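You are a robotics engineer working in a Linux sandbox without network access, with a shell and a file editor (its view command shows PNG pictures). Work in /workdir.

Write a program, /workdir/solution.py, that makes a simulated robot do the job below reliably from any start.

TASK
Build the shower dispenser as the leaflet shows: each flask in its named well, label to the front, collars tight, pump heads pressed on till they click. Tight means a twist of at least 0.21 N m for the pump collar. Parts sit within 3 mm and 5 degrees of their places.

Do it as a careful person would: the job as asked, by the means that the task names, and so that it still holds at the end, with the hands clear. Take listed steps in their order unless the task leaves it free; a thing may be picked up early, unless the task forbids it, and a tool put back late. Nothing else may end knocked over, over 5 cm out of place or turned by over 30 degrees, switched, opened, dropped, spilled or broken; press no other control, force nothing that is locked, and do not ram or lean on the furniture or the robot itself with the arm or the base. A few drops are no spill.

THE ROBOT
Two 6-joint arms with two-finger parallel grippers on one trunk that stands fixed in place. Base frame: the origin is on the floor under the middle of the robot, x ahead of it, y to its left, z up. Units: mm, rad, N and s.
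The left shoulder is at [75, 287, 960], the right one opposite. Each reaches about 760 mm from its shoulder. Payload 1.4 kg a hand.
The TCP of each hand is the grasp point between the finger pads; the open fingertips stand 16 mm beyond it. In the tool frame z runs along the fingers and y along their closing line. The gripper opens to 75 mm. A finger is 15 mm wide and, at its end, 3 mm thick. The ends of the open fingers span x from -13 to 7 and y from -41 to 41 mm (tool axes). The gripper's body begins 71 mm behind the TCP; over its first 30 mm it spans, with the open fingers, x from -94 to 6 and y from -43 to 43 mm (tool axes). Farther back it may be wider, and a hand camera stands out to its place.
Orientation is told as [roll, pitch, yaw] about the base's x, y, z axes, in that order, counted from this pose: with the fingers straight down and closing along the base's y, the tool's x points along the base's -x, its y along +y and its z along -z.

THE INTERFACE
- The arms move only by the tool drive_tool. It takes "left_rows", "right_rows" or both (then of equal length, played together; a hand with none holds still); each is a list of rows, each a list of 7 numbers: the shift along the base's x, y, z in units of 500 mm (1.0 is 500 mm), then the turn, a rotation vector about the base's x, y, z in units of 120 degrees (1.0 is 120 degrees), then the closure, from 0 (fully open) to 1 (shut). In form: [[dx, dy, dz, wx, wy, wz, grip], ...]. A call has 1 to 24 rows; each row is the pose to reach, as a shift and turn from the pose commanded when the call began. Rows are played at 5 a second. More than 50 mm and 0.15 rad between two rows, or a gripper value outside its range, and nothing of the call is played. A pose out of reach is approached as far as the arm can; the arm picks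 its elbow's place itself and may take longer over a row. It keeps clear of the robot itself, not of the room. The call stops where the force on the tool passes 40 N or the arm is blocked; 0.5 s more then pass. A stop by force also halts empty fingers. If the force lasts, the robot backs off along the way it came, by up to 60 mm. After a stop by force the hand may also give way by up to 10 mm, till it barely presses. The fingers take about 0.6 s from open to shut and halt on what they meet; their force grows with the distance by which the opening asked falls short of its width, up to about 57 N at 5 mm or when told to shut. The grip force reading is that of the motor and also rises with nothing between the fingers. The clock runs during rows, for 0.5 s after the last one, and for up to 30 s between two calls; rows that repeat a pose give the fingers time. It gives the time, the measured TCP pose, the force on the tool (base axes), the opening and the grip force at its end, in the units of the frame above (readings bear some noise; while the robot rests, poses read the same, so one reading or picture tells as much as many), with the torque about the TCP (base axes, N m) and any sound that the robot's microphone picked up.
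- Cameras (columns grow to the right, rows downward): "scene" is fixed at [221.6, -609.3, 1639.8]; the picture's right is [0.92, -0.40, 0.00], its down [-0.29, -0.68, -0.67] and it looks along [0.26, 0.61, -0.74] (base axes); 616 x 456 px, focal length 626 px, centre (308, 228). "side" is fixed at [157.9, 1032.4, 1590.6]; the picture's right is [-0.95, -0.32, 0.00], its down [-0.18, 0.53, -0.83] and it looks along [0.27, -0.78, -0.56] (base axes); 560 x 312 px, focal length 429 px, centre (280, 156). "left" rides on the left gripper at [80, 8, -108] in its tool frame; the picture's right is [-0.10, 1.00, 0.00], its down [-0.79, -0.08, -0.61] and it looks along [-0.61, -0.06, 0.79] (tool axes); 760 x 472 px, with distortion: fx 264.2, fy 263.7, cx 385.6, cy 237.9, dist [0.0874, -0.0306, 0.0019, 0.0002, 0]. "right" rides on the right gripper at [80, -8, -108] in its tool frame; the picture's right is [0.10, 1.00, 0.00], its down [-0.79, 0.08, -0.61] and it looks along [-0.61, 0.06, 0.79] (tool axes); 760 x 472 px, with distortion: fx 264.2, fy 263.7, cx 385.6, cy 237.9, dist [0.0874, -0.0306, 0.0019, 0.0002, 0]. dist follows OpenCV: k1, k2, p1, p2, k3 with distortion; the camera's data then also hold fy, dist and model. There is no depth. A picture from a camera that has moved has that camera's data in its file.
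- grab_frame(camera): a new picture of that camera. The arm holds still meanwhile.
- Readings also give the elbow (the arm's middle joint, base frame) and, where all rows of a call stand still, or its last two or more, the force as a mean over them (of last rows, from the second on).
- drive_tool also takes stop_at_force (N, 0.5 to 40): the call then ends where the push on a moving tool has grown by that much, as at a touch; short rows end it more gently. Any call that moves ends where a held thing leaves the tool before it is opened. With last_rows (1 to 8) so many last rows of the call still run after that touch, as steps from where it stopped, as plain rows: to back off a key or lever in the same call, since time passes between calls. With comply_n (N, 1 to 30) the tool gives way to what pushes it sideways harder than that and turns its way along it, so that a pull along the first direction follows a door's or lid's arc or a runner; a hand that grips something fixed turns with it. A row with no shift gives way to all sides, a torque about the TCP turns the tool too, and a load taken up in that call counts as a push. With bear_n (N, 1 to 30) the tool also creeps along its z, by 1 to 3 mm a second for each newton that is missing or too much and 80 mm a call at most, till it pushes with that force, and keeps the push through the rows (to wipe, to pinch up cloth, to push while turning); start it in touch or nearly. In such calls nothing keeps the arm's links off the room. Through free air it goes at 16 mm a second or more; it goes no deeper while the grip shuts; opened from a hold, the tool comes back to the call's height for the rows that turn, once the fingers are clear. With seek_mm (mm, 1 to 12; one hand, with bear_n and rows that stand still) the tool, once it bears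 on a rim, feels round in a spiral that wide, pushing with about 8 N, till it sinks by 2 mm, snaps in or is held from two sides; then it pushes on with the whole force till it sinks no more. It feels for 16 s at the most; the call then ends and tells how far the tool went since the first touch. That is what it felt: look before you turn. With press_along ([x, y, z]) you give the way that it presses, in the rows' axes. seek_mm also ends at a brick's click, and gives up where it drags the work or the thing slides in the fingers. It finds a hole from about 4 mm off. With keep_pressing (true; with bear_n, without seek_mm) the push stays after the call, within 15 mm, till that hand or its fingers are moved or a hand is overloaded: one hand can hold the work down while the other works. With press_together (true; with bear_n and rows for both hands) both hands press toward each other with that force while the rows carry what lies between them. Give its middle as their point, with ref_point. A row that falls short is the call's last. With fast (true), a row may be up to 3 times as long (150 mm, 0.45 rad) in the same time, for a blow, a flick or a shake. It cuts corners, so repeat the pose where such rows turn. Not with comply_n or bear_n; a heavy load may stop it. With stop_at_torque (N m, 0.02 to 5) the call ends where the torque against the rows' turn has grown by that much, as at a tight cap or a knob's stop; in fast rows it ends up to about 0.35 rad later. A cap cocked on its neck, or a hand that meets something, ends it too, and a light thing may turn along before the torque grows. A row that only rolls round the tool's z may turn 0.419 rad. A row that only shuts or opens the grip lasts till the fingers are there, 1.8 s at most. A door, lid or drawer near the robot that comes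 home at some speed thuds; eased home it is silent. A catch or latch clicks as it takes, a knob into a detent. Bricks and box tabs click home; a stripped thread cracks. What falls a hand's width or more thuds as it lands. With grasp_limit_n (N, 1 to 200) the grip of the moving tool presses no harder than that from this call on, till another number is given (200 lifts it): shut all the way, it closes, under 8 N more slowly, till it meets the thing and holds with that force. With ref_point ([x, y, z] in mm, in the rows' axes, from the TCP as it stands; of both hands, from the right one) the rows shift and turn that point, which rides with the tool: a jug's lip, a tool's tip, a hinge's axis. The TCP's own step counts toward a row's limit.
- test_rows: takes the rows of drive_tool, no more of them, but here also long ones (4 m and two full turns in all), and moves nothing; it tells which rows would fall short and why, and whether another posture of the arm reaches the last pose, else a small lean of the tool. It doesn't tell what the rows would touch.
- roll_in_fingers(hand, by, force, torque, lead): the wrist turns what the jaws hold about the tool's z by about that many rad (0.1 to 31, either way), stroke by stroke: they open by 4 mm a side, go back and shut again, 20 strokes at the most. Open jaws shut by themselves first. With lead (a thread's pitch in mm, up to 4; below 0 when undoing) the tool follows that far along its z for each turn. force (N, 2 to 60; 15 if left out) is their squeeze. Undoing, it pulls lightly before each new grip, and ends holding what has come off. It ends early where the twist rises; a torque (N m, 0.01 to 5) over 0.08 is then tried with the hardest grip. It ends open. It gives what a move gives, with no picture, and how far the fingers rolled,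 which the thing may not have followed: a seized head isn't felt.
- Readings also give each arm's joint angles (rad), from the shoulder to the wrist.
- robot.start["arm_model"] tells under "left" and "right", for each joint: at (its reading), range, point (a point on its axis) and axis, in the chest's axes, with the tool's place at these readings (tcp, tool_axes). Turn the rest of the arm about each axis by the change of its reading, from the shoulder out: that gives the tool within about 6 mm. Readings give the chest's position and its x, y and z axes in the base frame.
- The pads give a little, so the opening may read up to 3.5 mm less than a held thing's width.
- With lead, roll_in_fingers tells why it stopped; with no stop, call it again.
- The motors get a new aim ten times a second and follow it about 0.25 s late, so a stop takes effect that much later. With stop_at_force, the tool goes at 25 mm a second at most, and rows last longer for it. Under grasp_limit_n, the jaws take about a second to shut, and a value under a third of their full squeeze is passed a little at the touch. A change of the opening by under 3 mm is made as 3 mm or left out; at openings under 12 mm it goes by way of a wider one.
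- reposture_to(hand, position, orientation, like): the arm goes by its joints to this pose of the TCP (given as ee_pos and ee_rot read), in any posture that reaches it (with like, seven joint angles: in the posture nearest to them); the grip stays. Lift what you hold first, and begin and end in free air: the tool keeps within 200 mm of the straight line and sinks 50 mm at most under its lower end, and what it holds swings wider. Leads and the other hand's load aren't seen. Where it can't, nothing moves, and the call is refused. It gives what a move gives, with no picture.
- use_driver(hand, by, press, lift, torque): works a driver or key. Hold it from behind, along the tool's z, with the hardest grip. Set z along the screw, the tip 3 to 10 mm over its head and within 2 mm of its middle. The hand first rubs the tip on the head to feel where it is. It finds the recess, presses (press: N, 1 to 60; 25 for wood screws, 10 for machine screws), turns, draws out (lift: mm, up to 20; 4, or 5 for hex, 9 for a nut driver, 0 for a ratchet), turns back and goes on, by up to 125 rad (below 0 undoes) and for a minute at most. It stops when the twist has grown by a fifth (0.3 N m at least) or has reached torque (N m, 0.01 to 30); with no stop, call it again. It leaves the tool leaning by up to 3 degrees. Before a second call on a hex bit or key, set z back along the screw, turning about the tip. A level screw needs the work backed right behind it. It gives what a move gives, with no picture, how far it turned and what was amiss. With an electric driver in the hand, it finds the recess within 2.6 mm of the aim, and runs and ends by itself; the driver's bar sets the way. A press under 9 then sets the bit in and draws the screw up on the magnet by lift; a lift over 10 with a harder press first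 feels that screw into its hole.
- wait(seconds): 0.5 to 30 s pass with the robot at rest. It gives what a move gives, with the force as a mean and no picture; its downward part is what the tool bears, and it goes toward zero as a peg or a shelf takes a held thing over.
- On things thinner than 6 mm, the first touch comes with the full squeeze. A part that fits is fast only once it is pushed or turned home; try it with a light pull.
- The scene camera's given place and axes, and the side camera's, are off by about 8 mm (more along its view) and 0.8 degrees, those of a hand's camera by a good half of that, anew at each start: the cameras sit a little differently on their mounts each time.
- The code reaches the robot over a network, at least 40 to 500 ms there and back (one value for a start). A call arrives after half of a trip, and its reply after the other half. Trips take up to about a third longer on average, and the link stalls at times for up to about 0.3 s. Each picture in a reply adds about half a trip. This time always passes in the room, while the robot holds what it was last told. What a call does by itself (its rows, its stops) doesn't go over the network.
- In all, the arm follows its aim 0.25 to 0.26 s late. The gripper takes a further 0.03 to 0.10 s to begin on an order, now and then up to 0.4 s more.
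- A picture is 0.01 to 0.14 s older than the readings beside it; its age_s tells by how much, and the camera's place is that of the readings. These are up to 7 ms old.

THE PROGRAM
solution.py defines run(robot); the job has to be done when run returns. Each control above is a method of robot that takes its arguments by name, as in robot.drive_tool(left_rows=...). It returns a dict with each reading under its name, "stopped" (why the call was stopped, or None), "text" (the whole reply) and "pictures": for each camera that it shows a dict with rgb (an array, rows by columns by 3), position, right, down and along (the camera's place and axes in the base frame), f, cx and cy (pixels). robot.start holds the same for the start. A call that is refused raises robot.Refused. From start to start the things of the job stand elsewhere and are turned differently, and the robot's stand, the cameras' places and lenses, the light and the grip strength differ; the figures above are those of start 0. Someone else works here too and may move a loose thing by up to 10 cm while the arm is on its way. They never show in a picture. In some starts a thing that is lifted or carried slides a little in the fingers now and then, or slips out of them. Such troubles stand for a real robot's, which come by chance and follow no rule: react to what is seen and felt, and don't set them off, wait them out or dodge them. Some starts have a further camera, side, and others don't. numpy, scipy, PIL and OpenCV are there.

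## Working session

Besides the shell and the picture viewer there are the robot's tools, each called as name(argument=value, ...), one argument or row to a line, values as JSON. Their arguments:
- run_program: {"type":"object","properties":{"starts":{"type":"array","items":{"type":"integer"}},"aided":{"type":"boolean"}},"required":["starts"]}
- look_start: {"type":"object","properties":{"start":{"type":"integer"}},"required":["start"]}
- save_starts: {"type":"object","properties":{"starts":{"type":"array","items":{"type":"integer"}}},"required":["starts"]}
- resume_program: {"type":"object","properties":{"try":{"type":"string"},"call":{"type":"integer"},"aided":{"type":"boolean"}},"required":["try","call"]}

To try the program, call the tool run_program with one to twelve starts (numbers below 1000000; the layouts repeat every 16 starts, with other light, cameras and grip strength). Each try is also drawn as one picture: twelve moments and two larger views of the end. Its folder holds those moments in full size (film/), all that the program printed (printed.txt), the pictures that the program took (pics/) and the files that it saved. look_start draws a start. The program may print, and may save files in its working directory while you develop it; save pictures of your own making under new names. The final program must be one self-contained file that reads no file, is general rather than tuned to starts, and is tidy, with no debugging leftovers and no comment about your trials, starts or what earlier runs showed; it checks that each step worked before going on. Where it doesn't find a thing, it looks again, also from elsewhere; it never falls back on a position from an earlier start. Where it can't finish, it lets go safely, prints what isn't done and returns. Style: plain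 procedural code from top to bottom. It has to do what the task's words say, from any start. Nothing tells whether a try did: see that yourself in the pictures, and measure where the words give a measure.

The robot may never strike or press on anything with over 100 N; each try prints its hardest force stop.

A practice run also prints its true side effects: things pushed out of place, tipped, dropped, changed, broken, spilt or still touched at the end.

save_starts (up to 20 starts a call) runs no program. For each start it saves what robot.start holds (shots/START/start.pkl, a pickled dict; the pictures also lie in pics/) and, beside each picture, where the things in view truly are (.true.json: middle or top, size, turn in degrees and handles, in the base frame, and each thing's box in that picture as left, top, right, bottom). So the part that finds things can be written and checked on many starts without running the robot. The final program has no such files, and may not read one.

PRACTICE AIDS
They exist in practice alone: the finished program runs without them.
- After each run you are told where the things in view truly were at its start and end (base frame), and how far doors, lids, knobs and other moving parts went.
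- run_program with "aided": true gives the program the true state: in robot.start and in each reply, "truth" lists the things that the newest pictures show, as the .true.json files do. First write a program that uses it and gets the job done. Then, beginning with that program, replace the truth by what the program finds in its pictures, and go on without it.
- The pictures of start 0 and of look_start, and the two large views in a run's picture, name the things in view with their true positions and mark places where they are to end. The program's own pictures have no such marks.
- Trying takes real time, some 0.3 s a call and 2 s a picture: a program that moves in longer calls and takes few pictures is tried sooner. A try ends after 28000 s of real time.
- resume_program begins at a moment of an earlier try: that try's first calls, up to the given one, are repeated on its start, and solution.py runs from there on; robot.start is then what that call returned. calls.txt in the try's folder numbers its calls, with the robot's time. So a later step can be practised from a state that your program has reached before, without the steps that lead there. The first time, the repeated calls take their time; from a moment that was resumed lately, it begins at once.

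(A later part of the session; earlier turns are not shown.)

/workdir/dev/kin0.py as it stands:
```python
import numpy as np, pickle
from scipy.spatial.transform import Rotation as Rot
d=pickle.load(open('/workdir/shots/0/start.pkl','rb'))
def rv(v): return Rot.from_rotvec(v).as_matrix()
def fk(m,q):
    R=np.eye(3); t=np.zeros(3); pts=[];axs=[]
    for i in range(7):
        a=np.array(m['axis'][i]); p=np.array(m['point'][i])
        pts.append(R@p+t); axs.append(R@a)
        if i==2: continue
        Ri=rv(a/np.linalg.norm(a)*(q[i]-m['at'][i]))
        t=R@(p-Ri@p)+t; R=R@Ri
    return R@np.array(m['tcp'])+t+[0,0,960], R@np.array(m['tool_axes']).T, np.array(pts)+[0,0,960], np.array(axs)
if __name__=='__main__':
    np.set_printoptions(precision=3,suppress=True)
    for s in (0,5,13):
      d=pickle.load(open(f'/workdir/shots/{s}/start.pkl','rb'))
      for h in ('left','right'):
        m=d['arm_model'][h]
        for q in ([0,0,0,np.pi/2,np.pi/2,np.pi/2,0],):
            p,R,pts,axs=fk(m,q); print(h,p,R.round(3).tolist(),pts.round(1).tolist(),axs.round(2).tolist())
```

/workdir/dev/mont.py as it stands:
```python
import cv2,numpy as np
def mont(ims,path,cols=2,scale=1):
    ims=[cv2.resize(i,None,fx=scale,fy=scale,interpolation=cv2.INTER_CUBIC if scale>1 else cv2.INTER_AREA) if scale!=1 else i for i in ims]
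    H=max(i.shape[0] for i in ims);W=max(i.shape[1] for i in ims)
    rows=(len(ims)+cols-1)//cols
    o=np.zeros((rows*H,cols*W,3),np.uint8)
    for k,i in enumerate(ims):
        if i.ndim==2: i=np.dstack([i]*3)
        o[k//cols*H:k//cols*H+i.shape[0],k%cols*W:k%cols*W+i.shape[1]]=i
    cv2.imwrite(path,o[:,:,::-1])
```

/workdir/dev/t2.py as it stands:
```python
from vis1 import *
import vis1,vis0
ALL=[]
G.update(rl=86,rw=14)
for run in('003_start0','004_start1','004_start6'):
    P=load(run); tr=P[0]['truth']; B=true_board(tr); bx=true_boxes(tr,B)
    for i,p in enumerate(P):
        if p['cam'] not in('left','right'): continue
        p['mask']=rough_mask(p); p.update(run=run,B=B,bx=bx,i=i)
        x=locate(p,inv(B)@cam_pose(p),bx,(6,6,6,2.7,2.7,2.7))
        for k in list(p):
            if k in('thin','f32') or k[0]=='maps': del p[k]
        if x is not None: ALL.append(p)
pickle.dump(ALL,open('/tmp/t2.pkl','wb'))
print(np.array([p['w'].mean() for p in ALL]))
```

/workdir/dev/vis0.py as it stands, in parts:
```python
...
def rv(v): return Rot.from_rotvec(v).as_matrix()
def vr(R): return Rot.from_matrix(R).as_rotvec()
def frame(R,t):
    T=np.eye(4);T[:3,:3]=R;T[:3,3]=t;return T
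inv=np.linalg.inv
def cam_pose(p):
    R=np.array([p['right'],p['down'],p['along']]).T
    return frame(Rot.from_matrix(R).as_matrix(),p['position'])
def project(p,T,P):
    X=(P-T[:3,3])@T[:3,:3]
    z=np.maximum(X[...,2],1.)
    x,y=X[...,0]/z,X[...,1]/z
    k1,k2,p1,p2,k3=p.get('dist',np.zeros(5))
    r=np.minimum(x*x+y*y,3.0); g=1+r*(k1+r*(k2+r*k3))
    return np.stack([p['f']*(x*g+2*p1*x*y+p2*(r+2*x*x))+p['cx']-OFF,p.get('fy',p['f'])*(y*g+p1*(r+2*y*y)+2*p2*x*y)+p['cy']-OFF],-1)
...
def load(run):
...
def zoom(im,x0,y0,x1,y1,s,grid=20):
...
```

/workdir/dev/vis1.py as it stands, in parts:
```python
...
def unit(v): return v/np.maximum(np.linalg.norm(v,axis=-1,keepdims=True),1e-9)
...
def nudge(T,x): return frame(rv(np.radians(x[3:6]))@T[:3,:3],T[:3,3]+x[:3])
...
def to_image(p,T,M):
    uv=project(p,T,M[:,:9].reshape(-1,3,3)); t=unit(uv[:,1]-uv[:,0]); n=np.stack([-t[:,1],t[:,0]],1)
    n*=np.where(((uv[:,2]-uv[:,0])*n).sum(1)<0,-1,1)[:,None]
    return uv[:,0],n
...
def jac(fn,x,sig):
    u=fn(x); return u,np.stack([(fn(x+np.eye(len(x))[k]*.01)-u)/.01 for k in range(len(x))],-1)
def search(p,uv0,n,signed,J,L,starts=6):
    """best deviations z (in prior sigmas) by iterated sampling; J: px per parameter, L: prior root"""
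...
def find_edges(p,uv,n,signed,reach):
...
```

View /workdir/v/a.png

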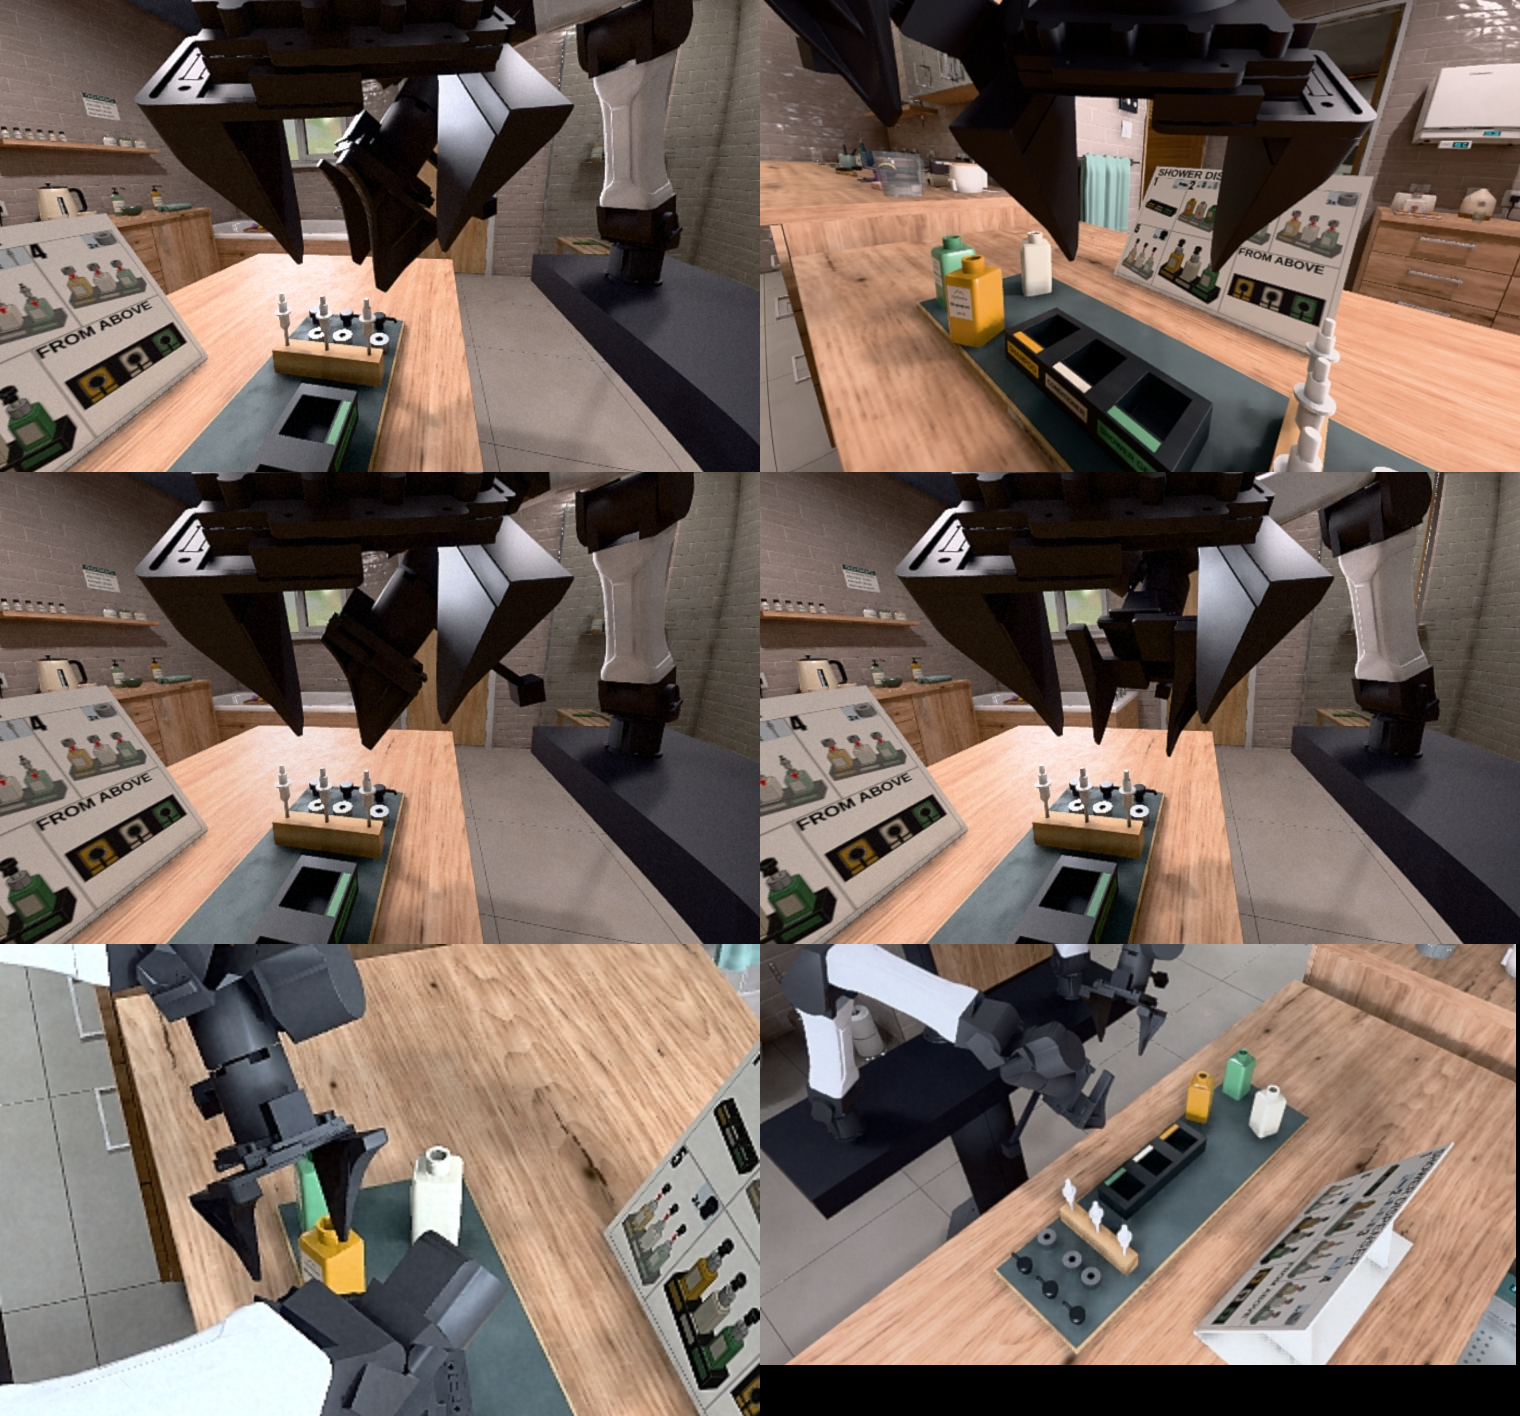

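```bash
cd /workdir/dev
sed -i 's/^G=dict.*/G=dict(pit=80.,lw=33.3,lz=22.1,lh=8.4,sw=25.2,sx=-73.35,sd=4.8,ww=25.5,wx=-40,wd=25.5,hx=-42,hd=38,hw=122,mx=106.7,my=356.7,rx=-7.5,ry=-190.,rl=83.6,rw=15.,rh=40.,lx=-80.65,sz=40.6,hy=0.)/' vis1.py; sed -i '/^G.update/d' t2.py; python3 t2.py >/dev/null; cat > t4.py <<'EOF'
from vis1 import *
import kin0
from scipy.optimize import least_squares
ALL=pickle.load(open('/tmp/t2.pkl','rb'))
DOWN=np.diag([-1.,1,-1])
MASS=[(1,3,1.5),(3,4,1.0),(4,5,.45),(5,6,.4)]
def prep(p):
    h=p['cam']; q=p['read'][h+'_joint angles']; tcp,R,pts,axs=kin0.fk(kin0.d['arm_model'][h],q)
    ms=[(a,(pts[a]+pts[b])/2,m) for a,b,m in MASS]+[(6,pts[6]+35*R[:,2],.75)]
    tau=np.array([sum(np.cross(c-pts[j],[0,0,-9.81e-3*m])@axs[j] for a,c,m in ms if a>=j) for j in range(7)])
    i=[0,1,3,4,5,6]; p.update(q=np.array(q)[i],pts=pts[i],axs=axs[i],tau=tau[i])
def model(p,x,mode):
    dq=x[:6].copy()
    if mode>=1: dq+=x[16:22]*p['tau']
    if mode>=2: dq+=x[22:28]*p['dir']
    if mode>=3: dq+=x[28:34]*np.tanh(p['tau']/.05)
    T=cam_pose(p)@nudge(np.eye(4),x[6:12])
    for j in range(5,-1,-1):
        R=rv(p['axs'][j]*np.radians(dq[j])); T=frame(R,p['pts'][j]-R@p['pts'][j])@T
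    return inv(nudge(p['B'],[*x[12:15],0,0,x[15]]))@T
def err(p,T): return np.r_[p['T'][:3,3]-T[:3,3],np.degrees(vr(p['T'][:3,:3]@T[:3,:3].T))]
sig=np.r_[[3]*6,[4]*3,[.4]*3,[.5,.5,.1,.2],[2]*6,[.5]*6,[.5]*6]
for c in sorted({(p['run'],p['cam']) for p in ALL}):
    U=[p for p in ALL if (p['run'],p['cam'])==c]
    last=None
    for p in U:
        prep(p); p['dir']=np.zeros(6) if last is None else np.clip(last['dir']+(p['q']-last['q'])/.004,-1,1); last=p
    U=[p for p in U if len(p['w'])>170]
    for p in U: p['W']=np.linalg.cholesky(inv(inv(p['H'])*.25+np.diag([.3]*3+[.07]*3)**2)).T
    print(c,len(U))
    for mode in range(4):
        r=least_squares(lambda x:np.r_[np.concatenate([p['W']@err(p,model(p,x,mode)) for p in U]),x/sig],np.zeros(34),loss='soft_l1',f_scale=2)
        E=np.array([err(p,model(p,r.x,mode)) for p in U]); print('  ',mode,round(r.cost),np.median(abs(E),0)*1.48,abs(E).max(0))
    print('    off',r.x[:6],'mount',r.x[6:12],'\n    sag',r.x[16:22],'dir',r.x[22:28],'play',r.x[28:])
print(U[3]['tau'])
EOF
python3 t4.py
```

```text
('003_start0', 'left') 6
   0 85 [0.68 0.78 0.77 0.17 0.04 0.09] [0.73 2.32 1.79 0.62 0.27 0.23]
   1 78 [0.54 0.74 0.72 0.15 0.08 0.03] [0.73 2.11 1.47 0.54 0.12 0.21]
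   2 71 [0.69 0.48 0.76 0.14 0.07 0.03] [0.76 1.44 1.08 0.42 0.1  0.05]
   3 64 [0.57 0.67 0.55 0.14 0.05 0.15] [0.66 1.25 1.   0.18 0.13 0.17]
    off [0.61 0.   1.73 2.6  3.   0.86] mount [-3.85 -2.87  6.85 -0.24 -0.27 -0.13] 
    sag [-0.    0.03 -0.43  1.15 -3.43 -0.  ] dir [ 0.02  0.05  0.05 -0.06 -0.08 -0.  ] play [0.   0.   0.05 0.07 0.73 0.  ]
('003_start0', 'right') 17
   0 255 [1.19 0.96 1.91 0.13 0.41 0.12] [2.78 1.94 4.05 1.39 0.6  0.24]
   1 186 [0.87 0.62 1.   0.22 0.18 0.15] [4.06 2.71 3.27 0.94 0.43 0.28]
   2 159 [0.72 0.6  1.05 0.13 0.09 0.11] [3.41 3.04 3.44 0.75 0.54 0.28]
   3 158 [0.78 0.63 1.02 0.12 0.1  0.12] [3.58 3.13 3.46 0.76 0.54 0.27]
    off [-2.36  1.54 -3.86  2.93 -3.19  0.9 ] mount [ 6.6  -0.51  0.31 -1.11  0.63  0.31] 
    sag [ 0.   -0.03  0.47  1.2   2.08  0.  ] dir [0.   0.05 0.09 0.1  0.03 0.18] play [ 0.    0.04 -0.09  0.07  0.17  0.  ]
('004_start1', 'left') 31
   0 192 [0.43 0.64 0.77 0.29 0.07 0.1 ] [1.06 1.31 2.43 0.43 0.17 0.2 ]
   1 155 [0.43 0.46 0.85 0.26 0.04 0.1 ] [0.77 1.75 1.56 0.25 0.17 0.21]
   2 137 [0.42 0.44 0.66 0.18 0.05 0.1 ] [0.66 1.81 1.44 0.29 0.19 0.25]
   3 135 [0.43 0.46 0.66 0.19 0.05 0.12] [0.66 1.72 1.39 0.26 0.17 0.23]
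    off [-0.12 -0.95 -2.1   0.25  0.42  0.75] mount [-2.43 -6.65  1.35 -0.    0.05  0.03] 
    sag [-0.    0.09  0.3   0.66  0.36 -0.  ] dir [ 0.01 -0.03  0.03 -0.    0.22 -0.06] play [ 0.   -0.03 -0.06  0.01  0.24  0.  ]
('004_start1', 'right') 17
   0 170 [0.37 0.8  0.4  0.17 0.1  0.11] [1.15 2.01 3.85 0.95 0.78 0.24]
   1 147 [0.44 0.65 0.33 0.08 0.06 0.2 ] [2.44 2.69 3.69 1.04 0.22 0.2 ]
   2 142 [0.36 0.59 0.38 0.08 0.08 0.16] [2.48 3.04 3.55 1.06 0.17 0.21]
   3 139 [0.28 0.49 0.36 0.07 0.06 0.12] [2.6  3.23 3.45 0.91 0.17 0.22]
    off [ 0.25 -0.81 -0.27 -2.28  0.26 -1.52] mount [ 2.69 -3.36 -0.59 -1.21  0.57  0.31] 
    sag [-0.    0.04 -0.    0.88  0.5   0.  ] dir [-0.05 -0.03 -0.01  0.01  0.02 -0.01] play [ 0.   -0.02 -0.01 -0.06  0.31  0.  ]
('004_start6', 'left') 31
   0 243 [0.43 0.59 1.57 0.26 0.14 0.12] [1.99 1.84 3.43 0.51 0.37 0.27]
   1 177 [0.45 0.51 0.63 0.16 0.06 0.08] [1.96 1.7  3.67 0.35 0.1  0.26]
   2 163 [0.47 0.53 0.77 0.13 0.05 0.08] [1.77 1.59 3.33 0.36 0.14 0.25]
   3 163 [0.47 0.53 0.77 0.13 0.05 0.08] [1.78 1.59 3.34 0.37 0.14 0.25]
    off [ 0.54 -0.98 -1.06 -1.58  1.17 -2.5 ] mount [-1.55  0.23 -5.98 -0.75 -0.05  0.04] 
    sag [-0.    0.09  0.17  0.7   0.46  0.  ] dir [ 0.03 -0.04  0.    0.02 -0.02 -0.06] play [ 0.   -0.03 -0.03 -0.04 -0.02  0.  ]
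('004_start6', 'right') 25
   0 196 [0.25 0.6  0.88 0.14 0.11 0.16] [0.95 1.5  2.4  0.57 0.24 0.28]
   1 151 [0.35 0.69 0.73 0.11 0.08 0.16] [0.75 1.37 2.65 0.38 0.13 0.27]
   2 139 [0.36 0.67 0.66 0.13 0.08 0.12] [1.2  1.83 2.73 0.37 0.13 0.28]
   3 138 [0.36 0.66 0.66 0.12 0.08 0.15] [1.19 1.82 2.69 0.35 0.13 0.28]
    off [-0.48 -0.71 -3.31 -0.91 -0.89  1.36] mount [ 3.24 -5.97 -2.7  -0.18  0.36  0.22] 
    sag [0.   0.07 0.48 0.3  1.32 0.  ] dir [-0.05  0.02  0.03  0.02 -0.03 -0.1 ] play [ 0.   -0.02 -0.08 -0.02 -0.12  0.  ]
[ 0.   11.48  5.85  0.72 -0.06  0.  ]
```

```bash
cd /workdir/dev
python3 -c "
from vis1 import *
P=load('003_start0')
g=lambda im:(255*(im/255.)**.55).astype(np.uint8)
mont([zoom(g(P[i]['rgb']),120,180,580,420,3) for i in (19,18)],'../v/a.png',1)"
```

```text
(no output)
```

View /workdir/v/a.png

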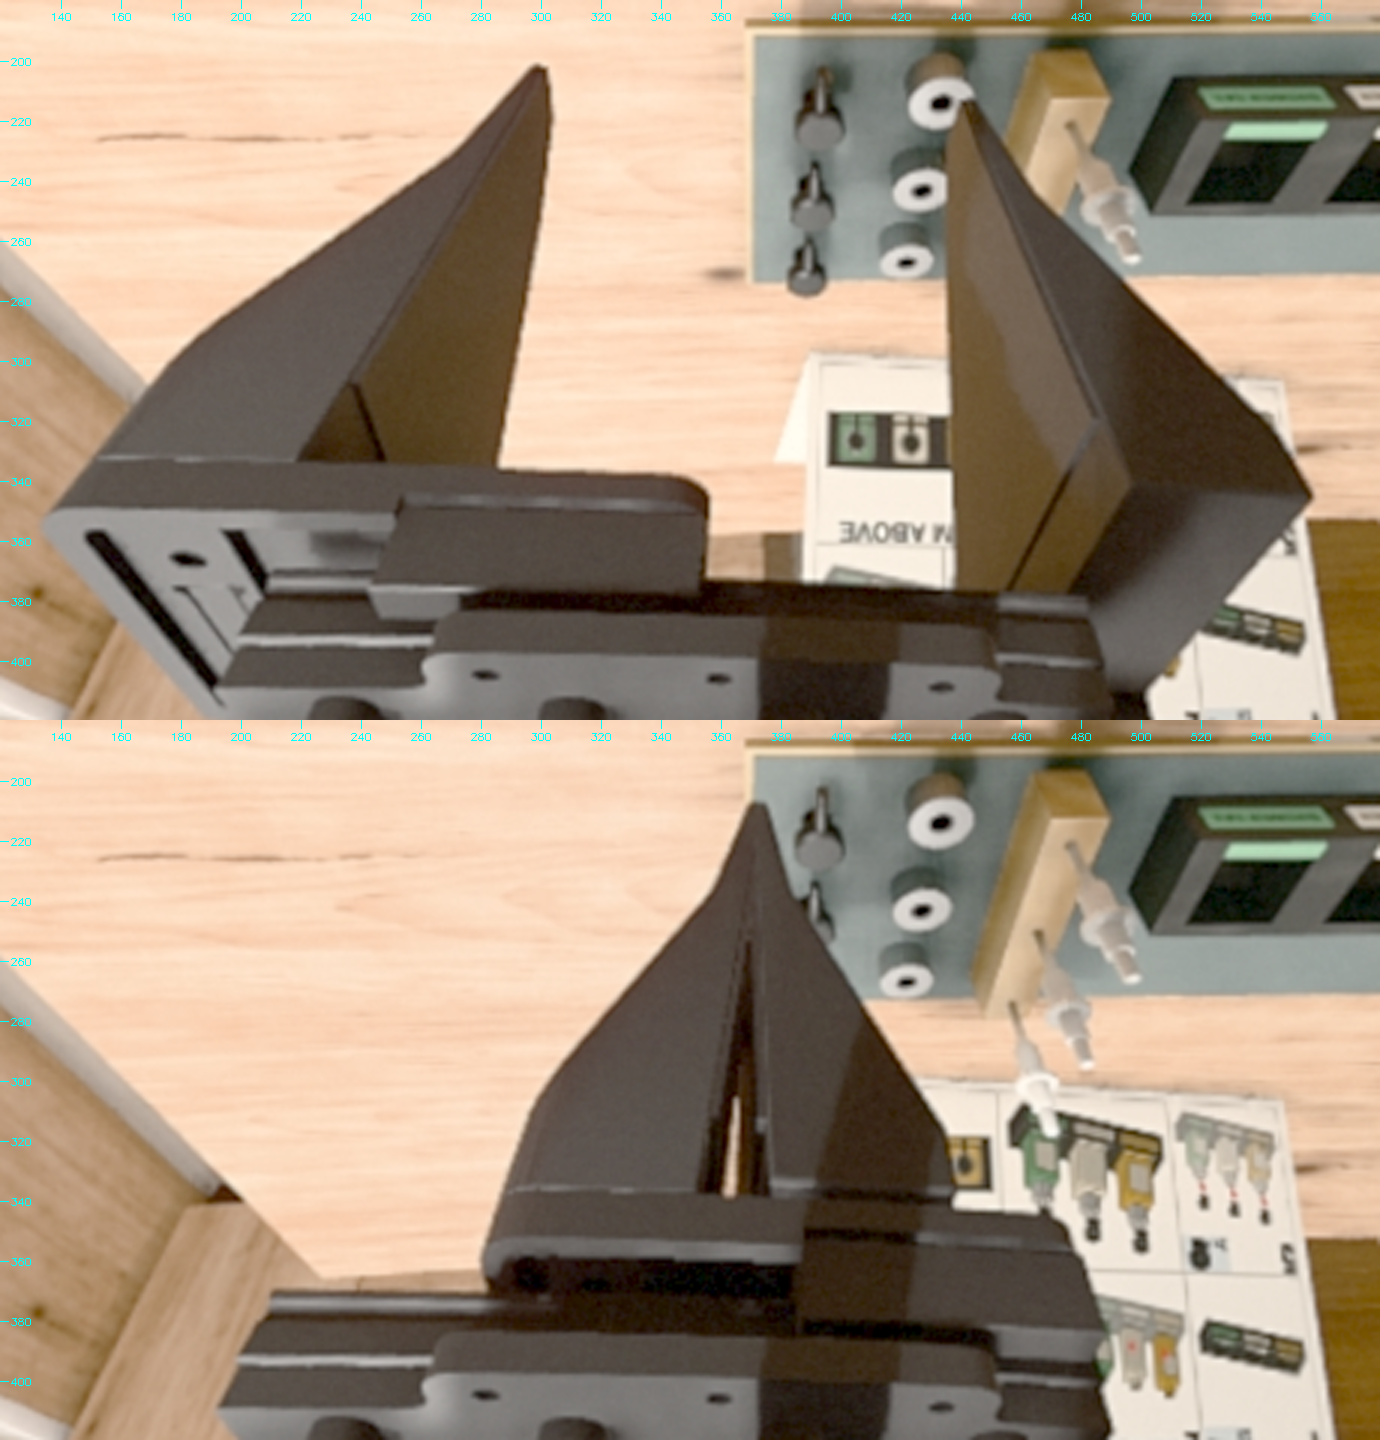

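```bash
cd /workdir/dev; cat > t5.py <<'EOF'
from vis1 import *
from scipy.optimize import least_squares
DOWN=np.diag([-1.,1,-1])
def tool(r,h): return frame(Rot.from_euler('xyz',r[h+'_ee_rot']).as_matrix()@DOWN,r[h+'_ee_pos'])
P=load('003_start0'); p=P[19]; Mt=inv(tool(p['read'],'right'))@cam_pose(p); print(Mt)
px=lambda a:(np.array(a)+.5)/3-.5+[120,180]
for a,b in(((538,66),(752,83)),((455,152),(715,168)),((190,343),(545,368)),((103,457),(507,470)),((298,460),(693,472)),((708,495),(1066,512)),((45,520),(482,540))):
    r=least_squares(lambda X:np.r_[project(p,Mt,X-[0,37.5,0])-px(a),project(p,Mt,X)-px(b)],[0.,0,0]); print(r.x,r.fun)
# mean over starts
pics=[]
for s in range(16):
    d=pickle.load(open(f'/workdir/shots/{s}/start.pkl','rb'))
    for h in('left','right'): pics.append([{**d['pictures'][h],'read':d,'cam':h}])
pics+=[[P[i] for i in(14,15,16,17,18,5,8)],[P[i] for i in(27,28,29,30,31,20,23)]]
V=np.array([[6,3.3,14],[6.5,6.3,-5],[7,13,-24],[7,20.5,-42],[-12,0,14],[-22,.3,-10],[-45,.5,-42]],float)
def fm(V,w):
    M=[]
    for s in(1,-1):
        U=(V+[0,w/2,0])*[1,s,1]
        for a,b,o,n in((0,1,1,10),(1,2,1,8),(2,3,1,8),(4,5,-1,10),(5,6,-1,10)):
            if o<0 and w<10: continue
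            t=U[b]-U[a]; Q=U[a]+np.linspace(.08,.92,n)[:,None]*t
            M.append(np.hstack([Q,Q+.5*unit(t),Q+[0,.5*s*o,0],np.ones((n,1))]))
    return np.vstack(M)
sig=np.array([4,4,4,.4,.4,.4])
for g in pics:
    p=g[0]; p['M0']=inv(tool(p['read'],p['cam']))@cam_pose(p); M=fm(V,75)
    fn=lambda x:to_image(p,nudge(p['M0'],x),M); uv,n=fn(np.zeros(6)); _,J=jac(lambda y:fn(y)[0],np.zeros(6),0)
    p['x']=search(p,uv,n,M[:,9]>0,J,np.diag(sig),1)[0]
    for k in list(p):
        if k in('thin','f32') or k[0]=='maps': del p[k]
V0=V.copy()
for it in range(12):
    A=np.eye(V.size)/25; b=(V0-V).ravel()/25; ws=[]
    for g in pics:
        Js=[];Jv=[];W=[];E=[]
        for p in g:
            w_=p['read'][p['cam']+'_width']; M=fm(V,w_); T=nudge(g[0]['M0'],g[0]['x']); uv,n=to_image(p,T,M)
            pos,st=find_edges(p,uv,n,M[:,9]>0,6); sc=3 if it<4 else 1; w=st/(1+(pos/sc)**2)**2; k=w.argmax(1); i=np.arange(len(k)); W.append(w[i,k]*4); E.append(pos[i,k]); p['uv']=uv; p['w']=w[i,k]
            Js.append(np.einsum('ni,nik->nk',n,jac(lambda x:project(p,nudge(g[0]['M0'],x),M[:,:3]),g[0]['x'],0)[1]))
            Jv.append(np.einsum('ni,nik->nk',n,jac(lambda v:project(p,T,fm(v.reshape(-1,3),w_)[:,:3]),V.ravel(),0)[1]))
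        Js,Jv,W,E=map(np.concatenate,(Js,Jv,W,E)); Hi=inv((Js.T*W)@Js+np.diag(sig**-2)); C=(Jv.T*W)@Js; r=(Js.T*W)@E-g[0]['x']/sig**2
        A+=(Jv.T*W)@Jv-C@Hi@C.T; b+=(Jv.T*W)@E-C@Hi@r; g[0]['s']=(Hi,C,r); ws.append((W.mean()/4,np.sqrt((W*E*E).sum()/W.sum())))
    d=np.linalg.solve(A,b); V+=d.reshape(-1,3)
    for g in pics: Hi,C,r=g[0]['s']; g[0]['x']=g[0]['x']+Hi@(r-C.T@d)
print(V,np.array(ws).T); X=np.array([g[0]['x'] for g in pics]); print(X.mean(0),X.std(0),X[[0,1,-1,-2,2,3,12,13]],np.sqrt(np.diag(pics[0][0]['s'][0])))
EOF
python3 t5.py
```

```text
[[   0.1    -0.79   -0.61   79.71]
 [   1.      0.08    0.06   -7.  ]
 [  -0.     -0.61    0.79 -108.32]
 [   0.      0.      0.      1.  ]]
[ 4.98 -7.67 14.44] [ 0.02 -0.26 -0.02  0.27]
[  6.6  -12.09 -13.78] [ 0.05 -0.63 -0.05  0.65]
[  3.63 -28.49 -48.61] [-0.06  1.48  0.08 -1.55]
[  2.86 -29.07 -61.41] [-0.    0.13  0.   -0.13]
[  5.69 -10.18 -62.7 ] [ 0.01 -0.41 -0.02  0.42]
[  2.55  28.96 -62.8 ] [ 0.04 -0.85 -0.06  0.87]
[  3.11 -29.29 -68.25] [-0.04  1.61  0.05 -1.68]
[[  7.4    2.42  13.84]
 [  7.34   7.12 -12.06]
 [  7.45   7.82 -14.96]
 [  7.75  19.04 -42.58]
 [ -7.23   0.01   9.51]
 [-17.15   0.14  -0.99]
 [-49.98   2.37 -37.4 ]] [[0.87 0.93 0.68 0.94 0.86 0.97 0.79 0.95 0.79 0.94 0.71 0.93 0.83 0.7  0.91 0.92 0.87 0.94 0.78 0.68 0.8  0.96 0.82 0.96 0.87 0.95 0.75 0.72 0.88 0.93 0.77 0.95 0.83
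  0.8 ]
 [0.16 0.1  0.19 0.11 0.18 0.1  0.16 0.1  0.21 0.12 0.18 0.1  0.18 0.2  0.16 0.13 0.15 0.13 0.22 0.18 0.21 0.11 0.21 0.11 0.18 0.11 0.22 0.2  0.14 0.13 0.19 0.12 0.21
  0.19]]
[-0.15 -0.27 -0.2  -0.14 -0.01 -0.07] [3.84 3.   4.28 0.27 0.27 0.21] [[-1.93 -3.01  1.91 -0.08 -0.19 -0.14]
 [ 3.21  5.67 -3.84 -0.49 -0.    0.1 ]
 [-1.98 -3.6   1.82 -0.19 -0.07 -0.36]
 [ 3.35  5.77 -3.62 -0.47 -0.02  0.18]
 [ 4.76 -1.48  1.05 -0.22 -0.26  0.08]
 [ 1.99  2.2  -2.45 -0.77 -0.42  0.07]
 [ 2.73  0.7  -6.47 -0.02 -0.34  0.37]
 [ 5.42  2.03 -1.49 -0.16 -0.11 -0.3 ]] [0.26 0.71 0.27 0.15 0.15 0.25]
```

```bash
cd /workdir/dev
cat > t6.py <<'EOF'
from vis1 import *
ALL=pickle.load(open('/tmp/t2.pkl','rb'))
def rect(p,c,z0,z1,hw,s=6,nrm=None):
    eye=p['T'][:3,3]; d=unit(np.array([*(np.array(c)-eye[:2]),0])) if nrm is None else np.array(nrm,float); u=np.array([d[1],-d[0],0])
    a,z=np.meshgrid(np.arange(-hw,hw,1/s),np.arange(z1,z0,-1/s))
    g=project(p,p['T'],np.array([*c,0])+a[...,None]*u+z[...,None]*[0,0,1]).astype(np.float32)
    o=cv2.remap(p['rgb'],g[...,0],g[...,1],cv2.INTER_CUBIC); o=(255*(o/255.)**.8).astype(np.uint8)
    for k in range(-(-z0//10)*10,z1,10): cv2.line(o,(0,(z1-k)*s),(12,(z1-k)*s),(0,255,255)); cv2.putText(o,str(k),(14,(z1-k)*s+4),0,.4,(0,255,255))
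    for k in range(-(hw//5)*5,hw,5): cv2.line(o,((k+hw)*s,0),((k+hw)*s,20 if k==0 else 8),(0,255,255))
    print('eye',np.hypot(*(np.array(c)-eye[:2])),eye[2])
    return o
if __name__=='__main__':
    g=lambda i:[p for p in ALL if p['run']=='003_start0' and p['i']==i][0]
    a=rect(g(7),(-76,-190),0,140,25); b=rect(g(21),(-64.5,310.4),0,140,40); b2=rect(g(21),(-64.5-24.5,310.4),0,140,40,nrm=[1,0,0])
    c=np.vstack([rect(g(6),(-76,-255),-15,55,30),rect(g(6),(-60,-320),-15,55,30)])
    mont([np.hstack([a,b,b2,c])],'../v/a.png',1)
EOF
python3 t6.py
```

```text
eye 171.82393031967368 120.67370432991956
eye 216.85857022443804 196.9069738382053
eye 195.6936167644021 196.9069738382053
eye 170.09375192340622 108.83292928585087
eye 171.62049740568548 108.83292928585087
```

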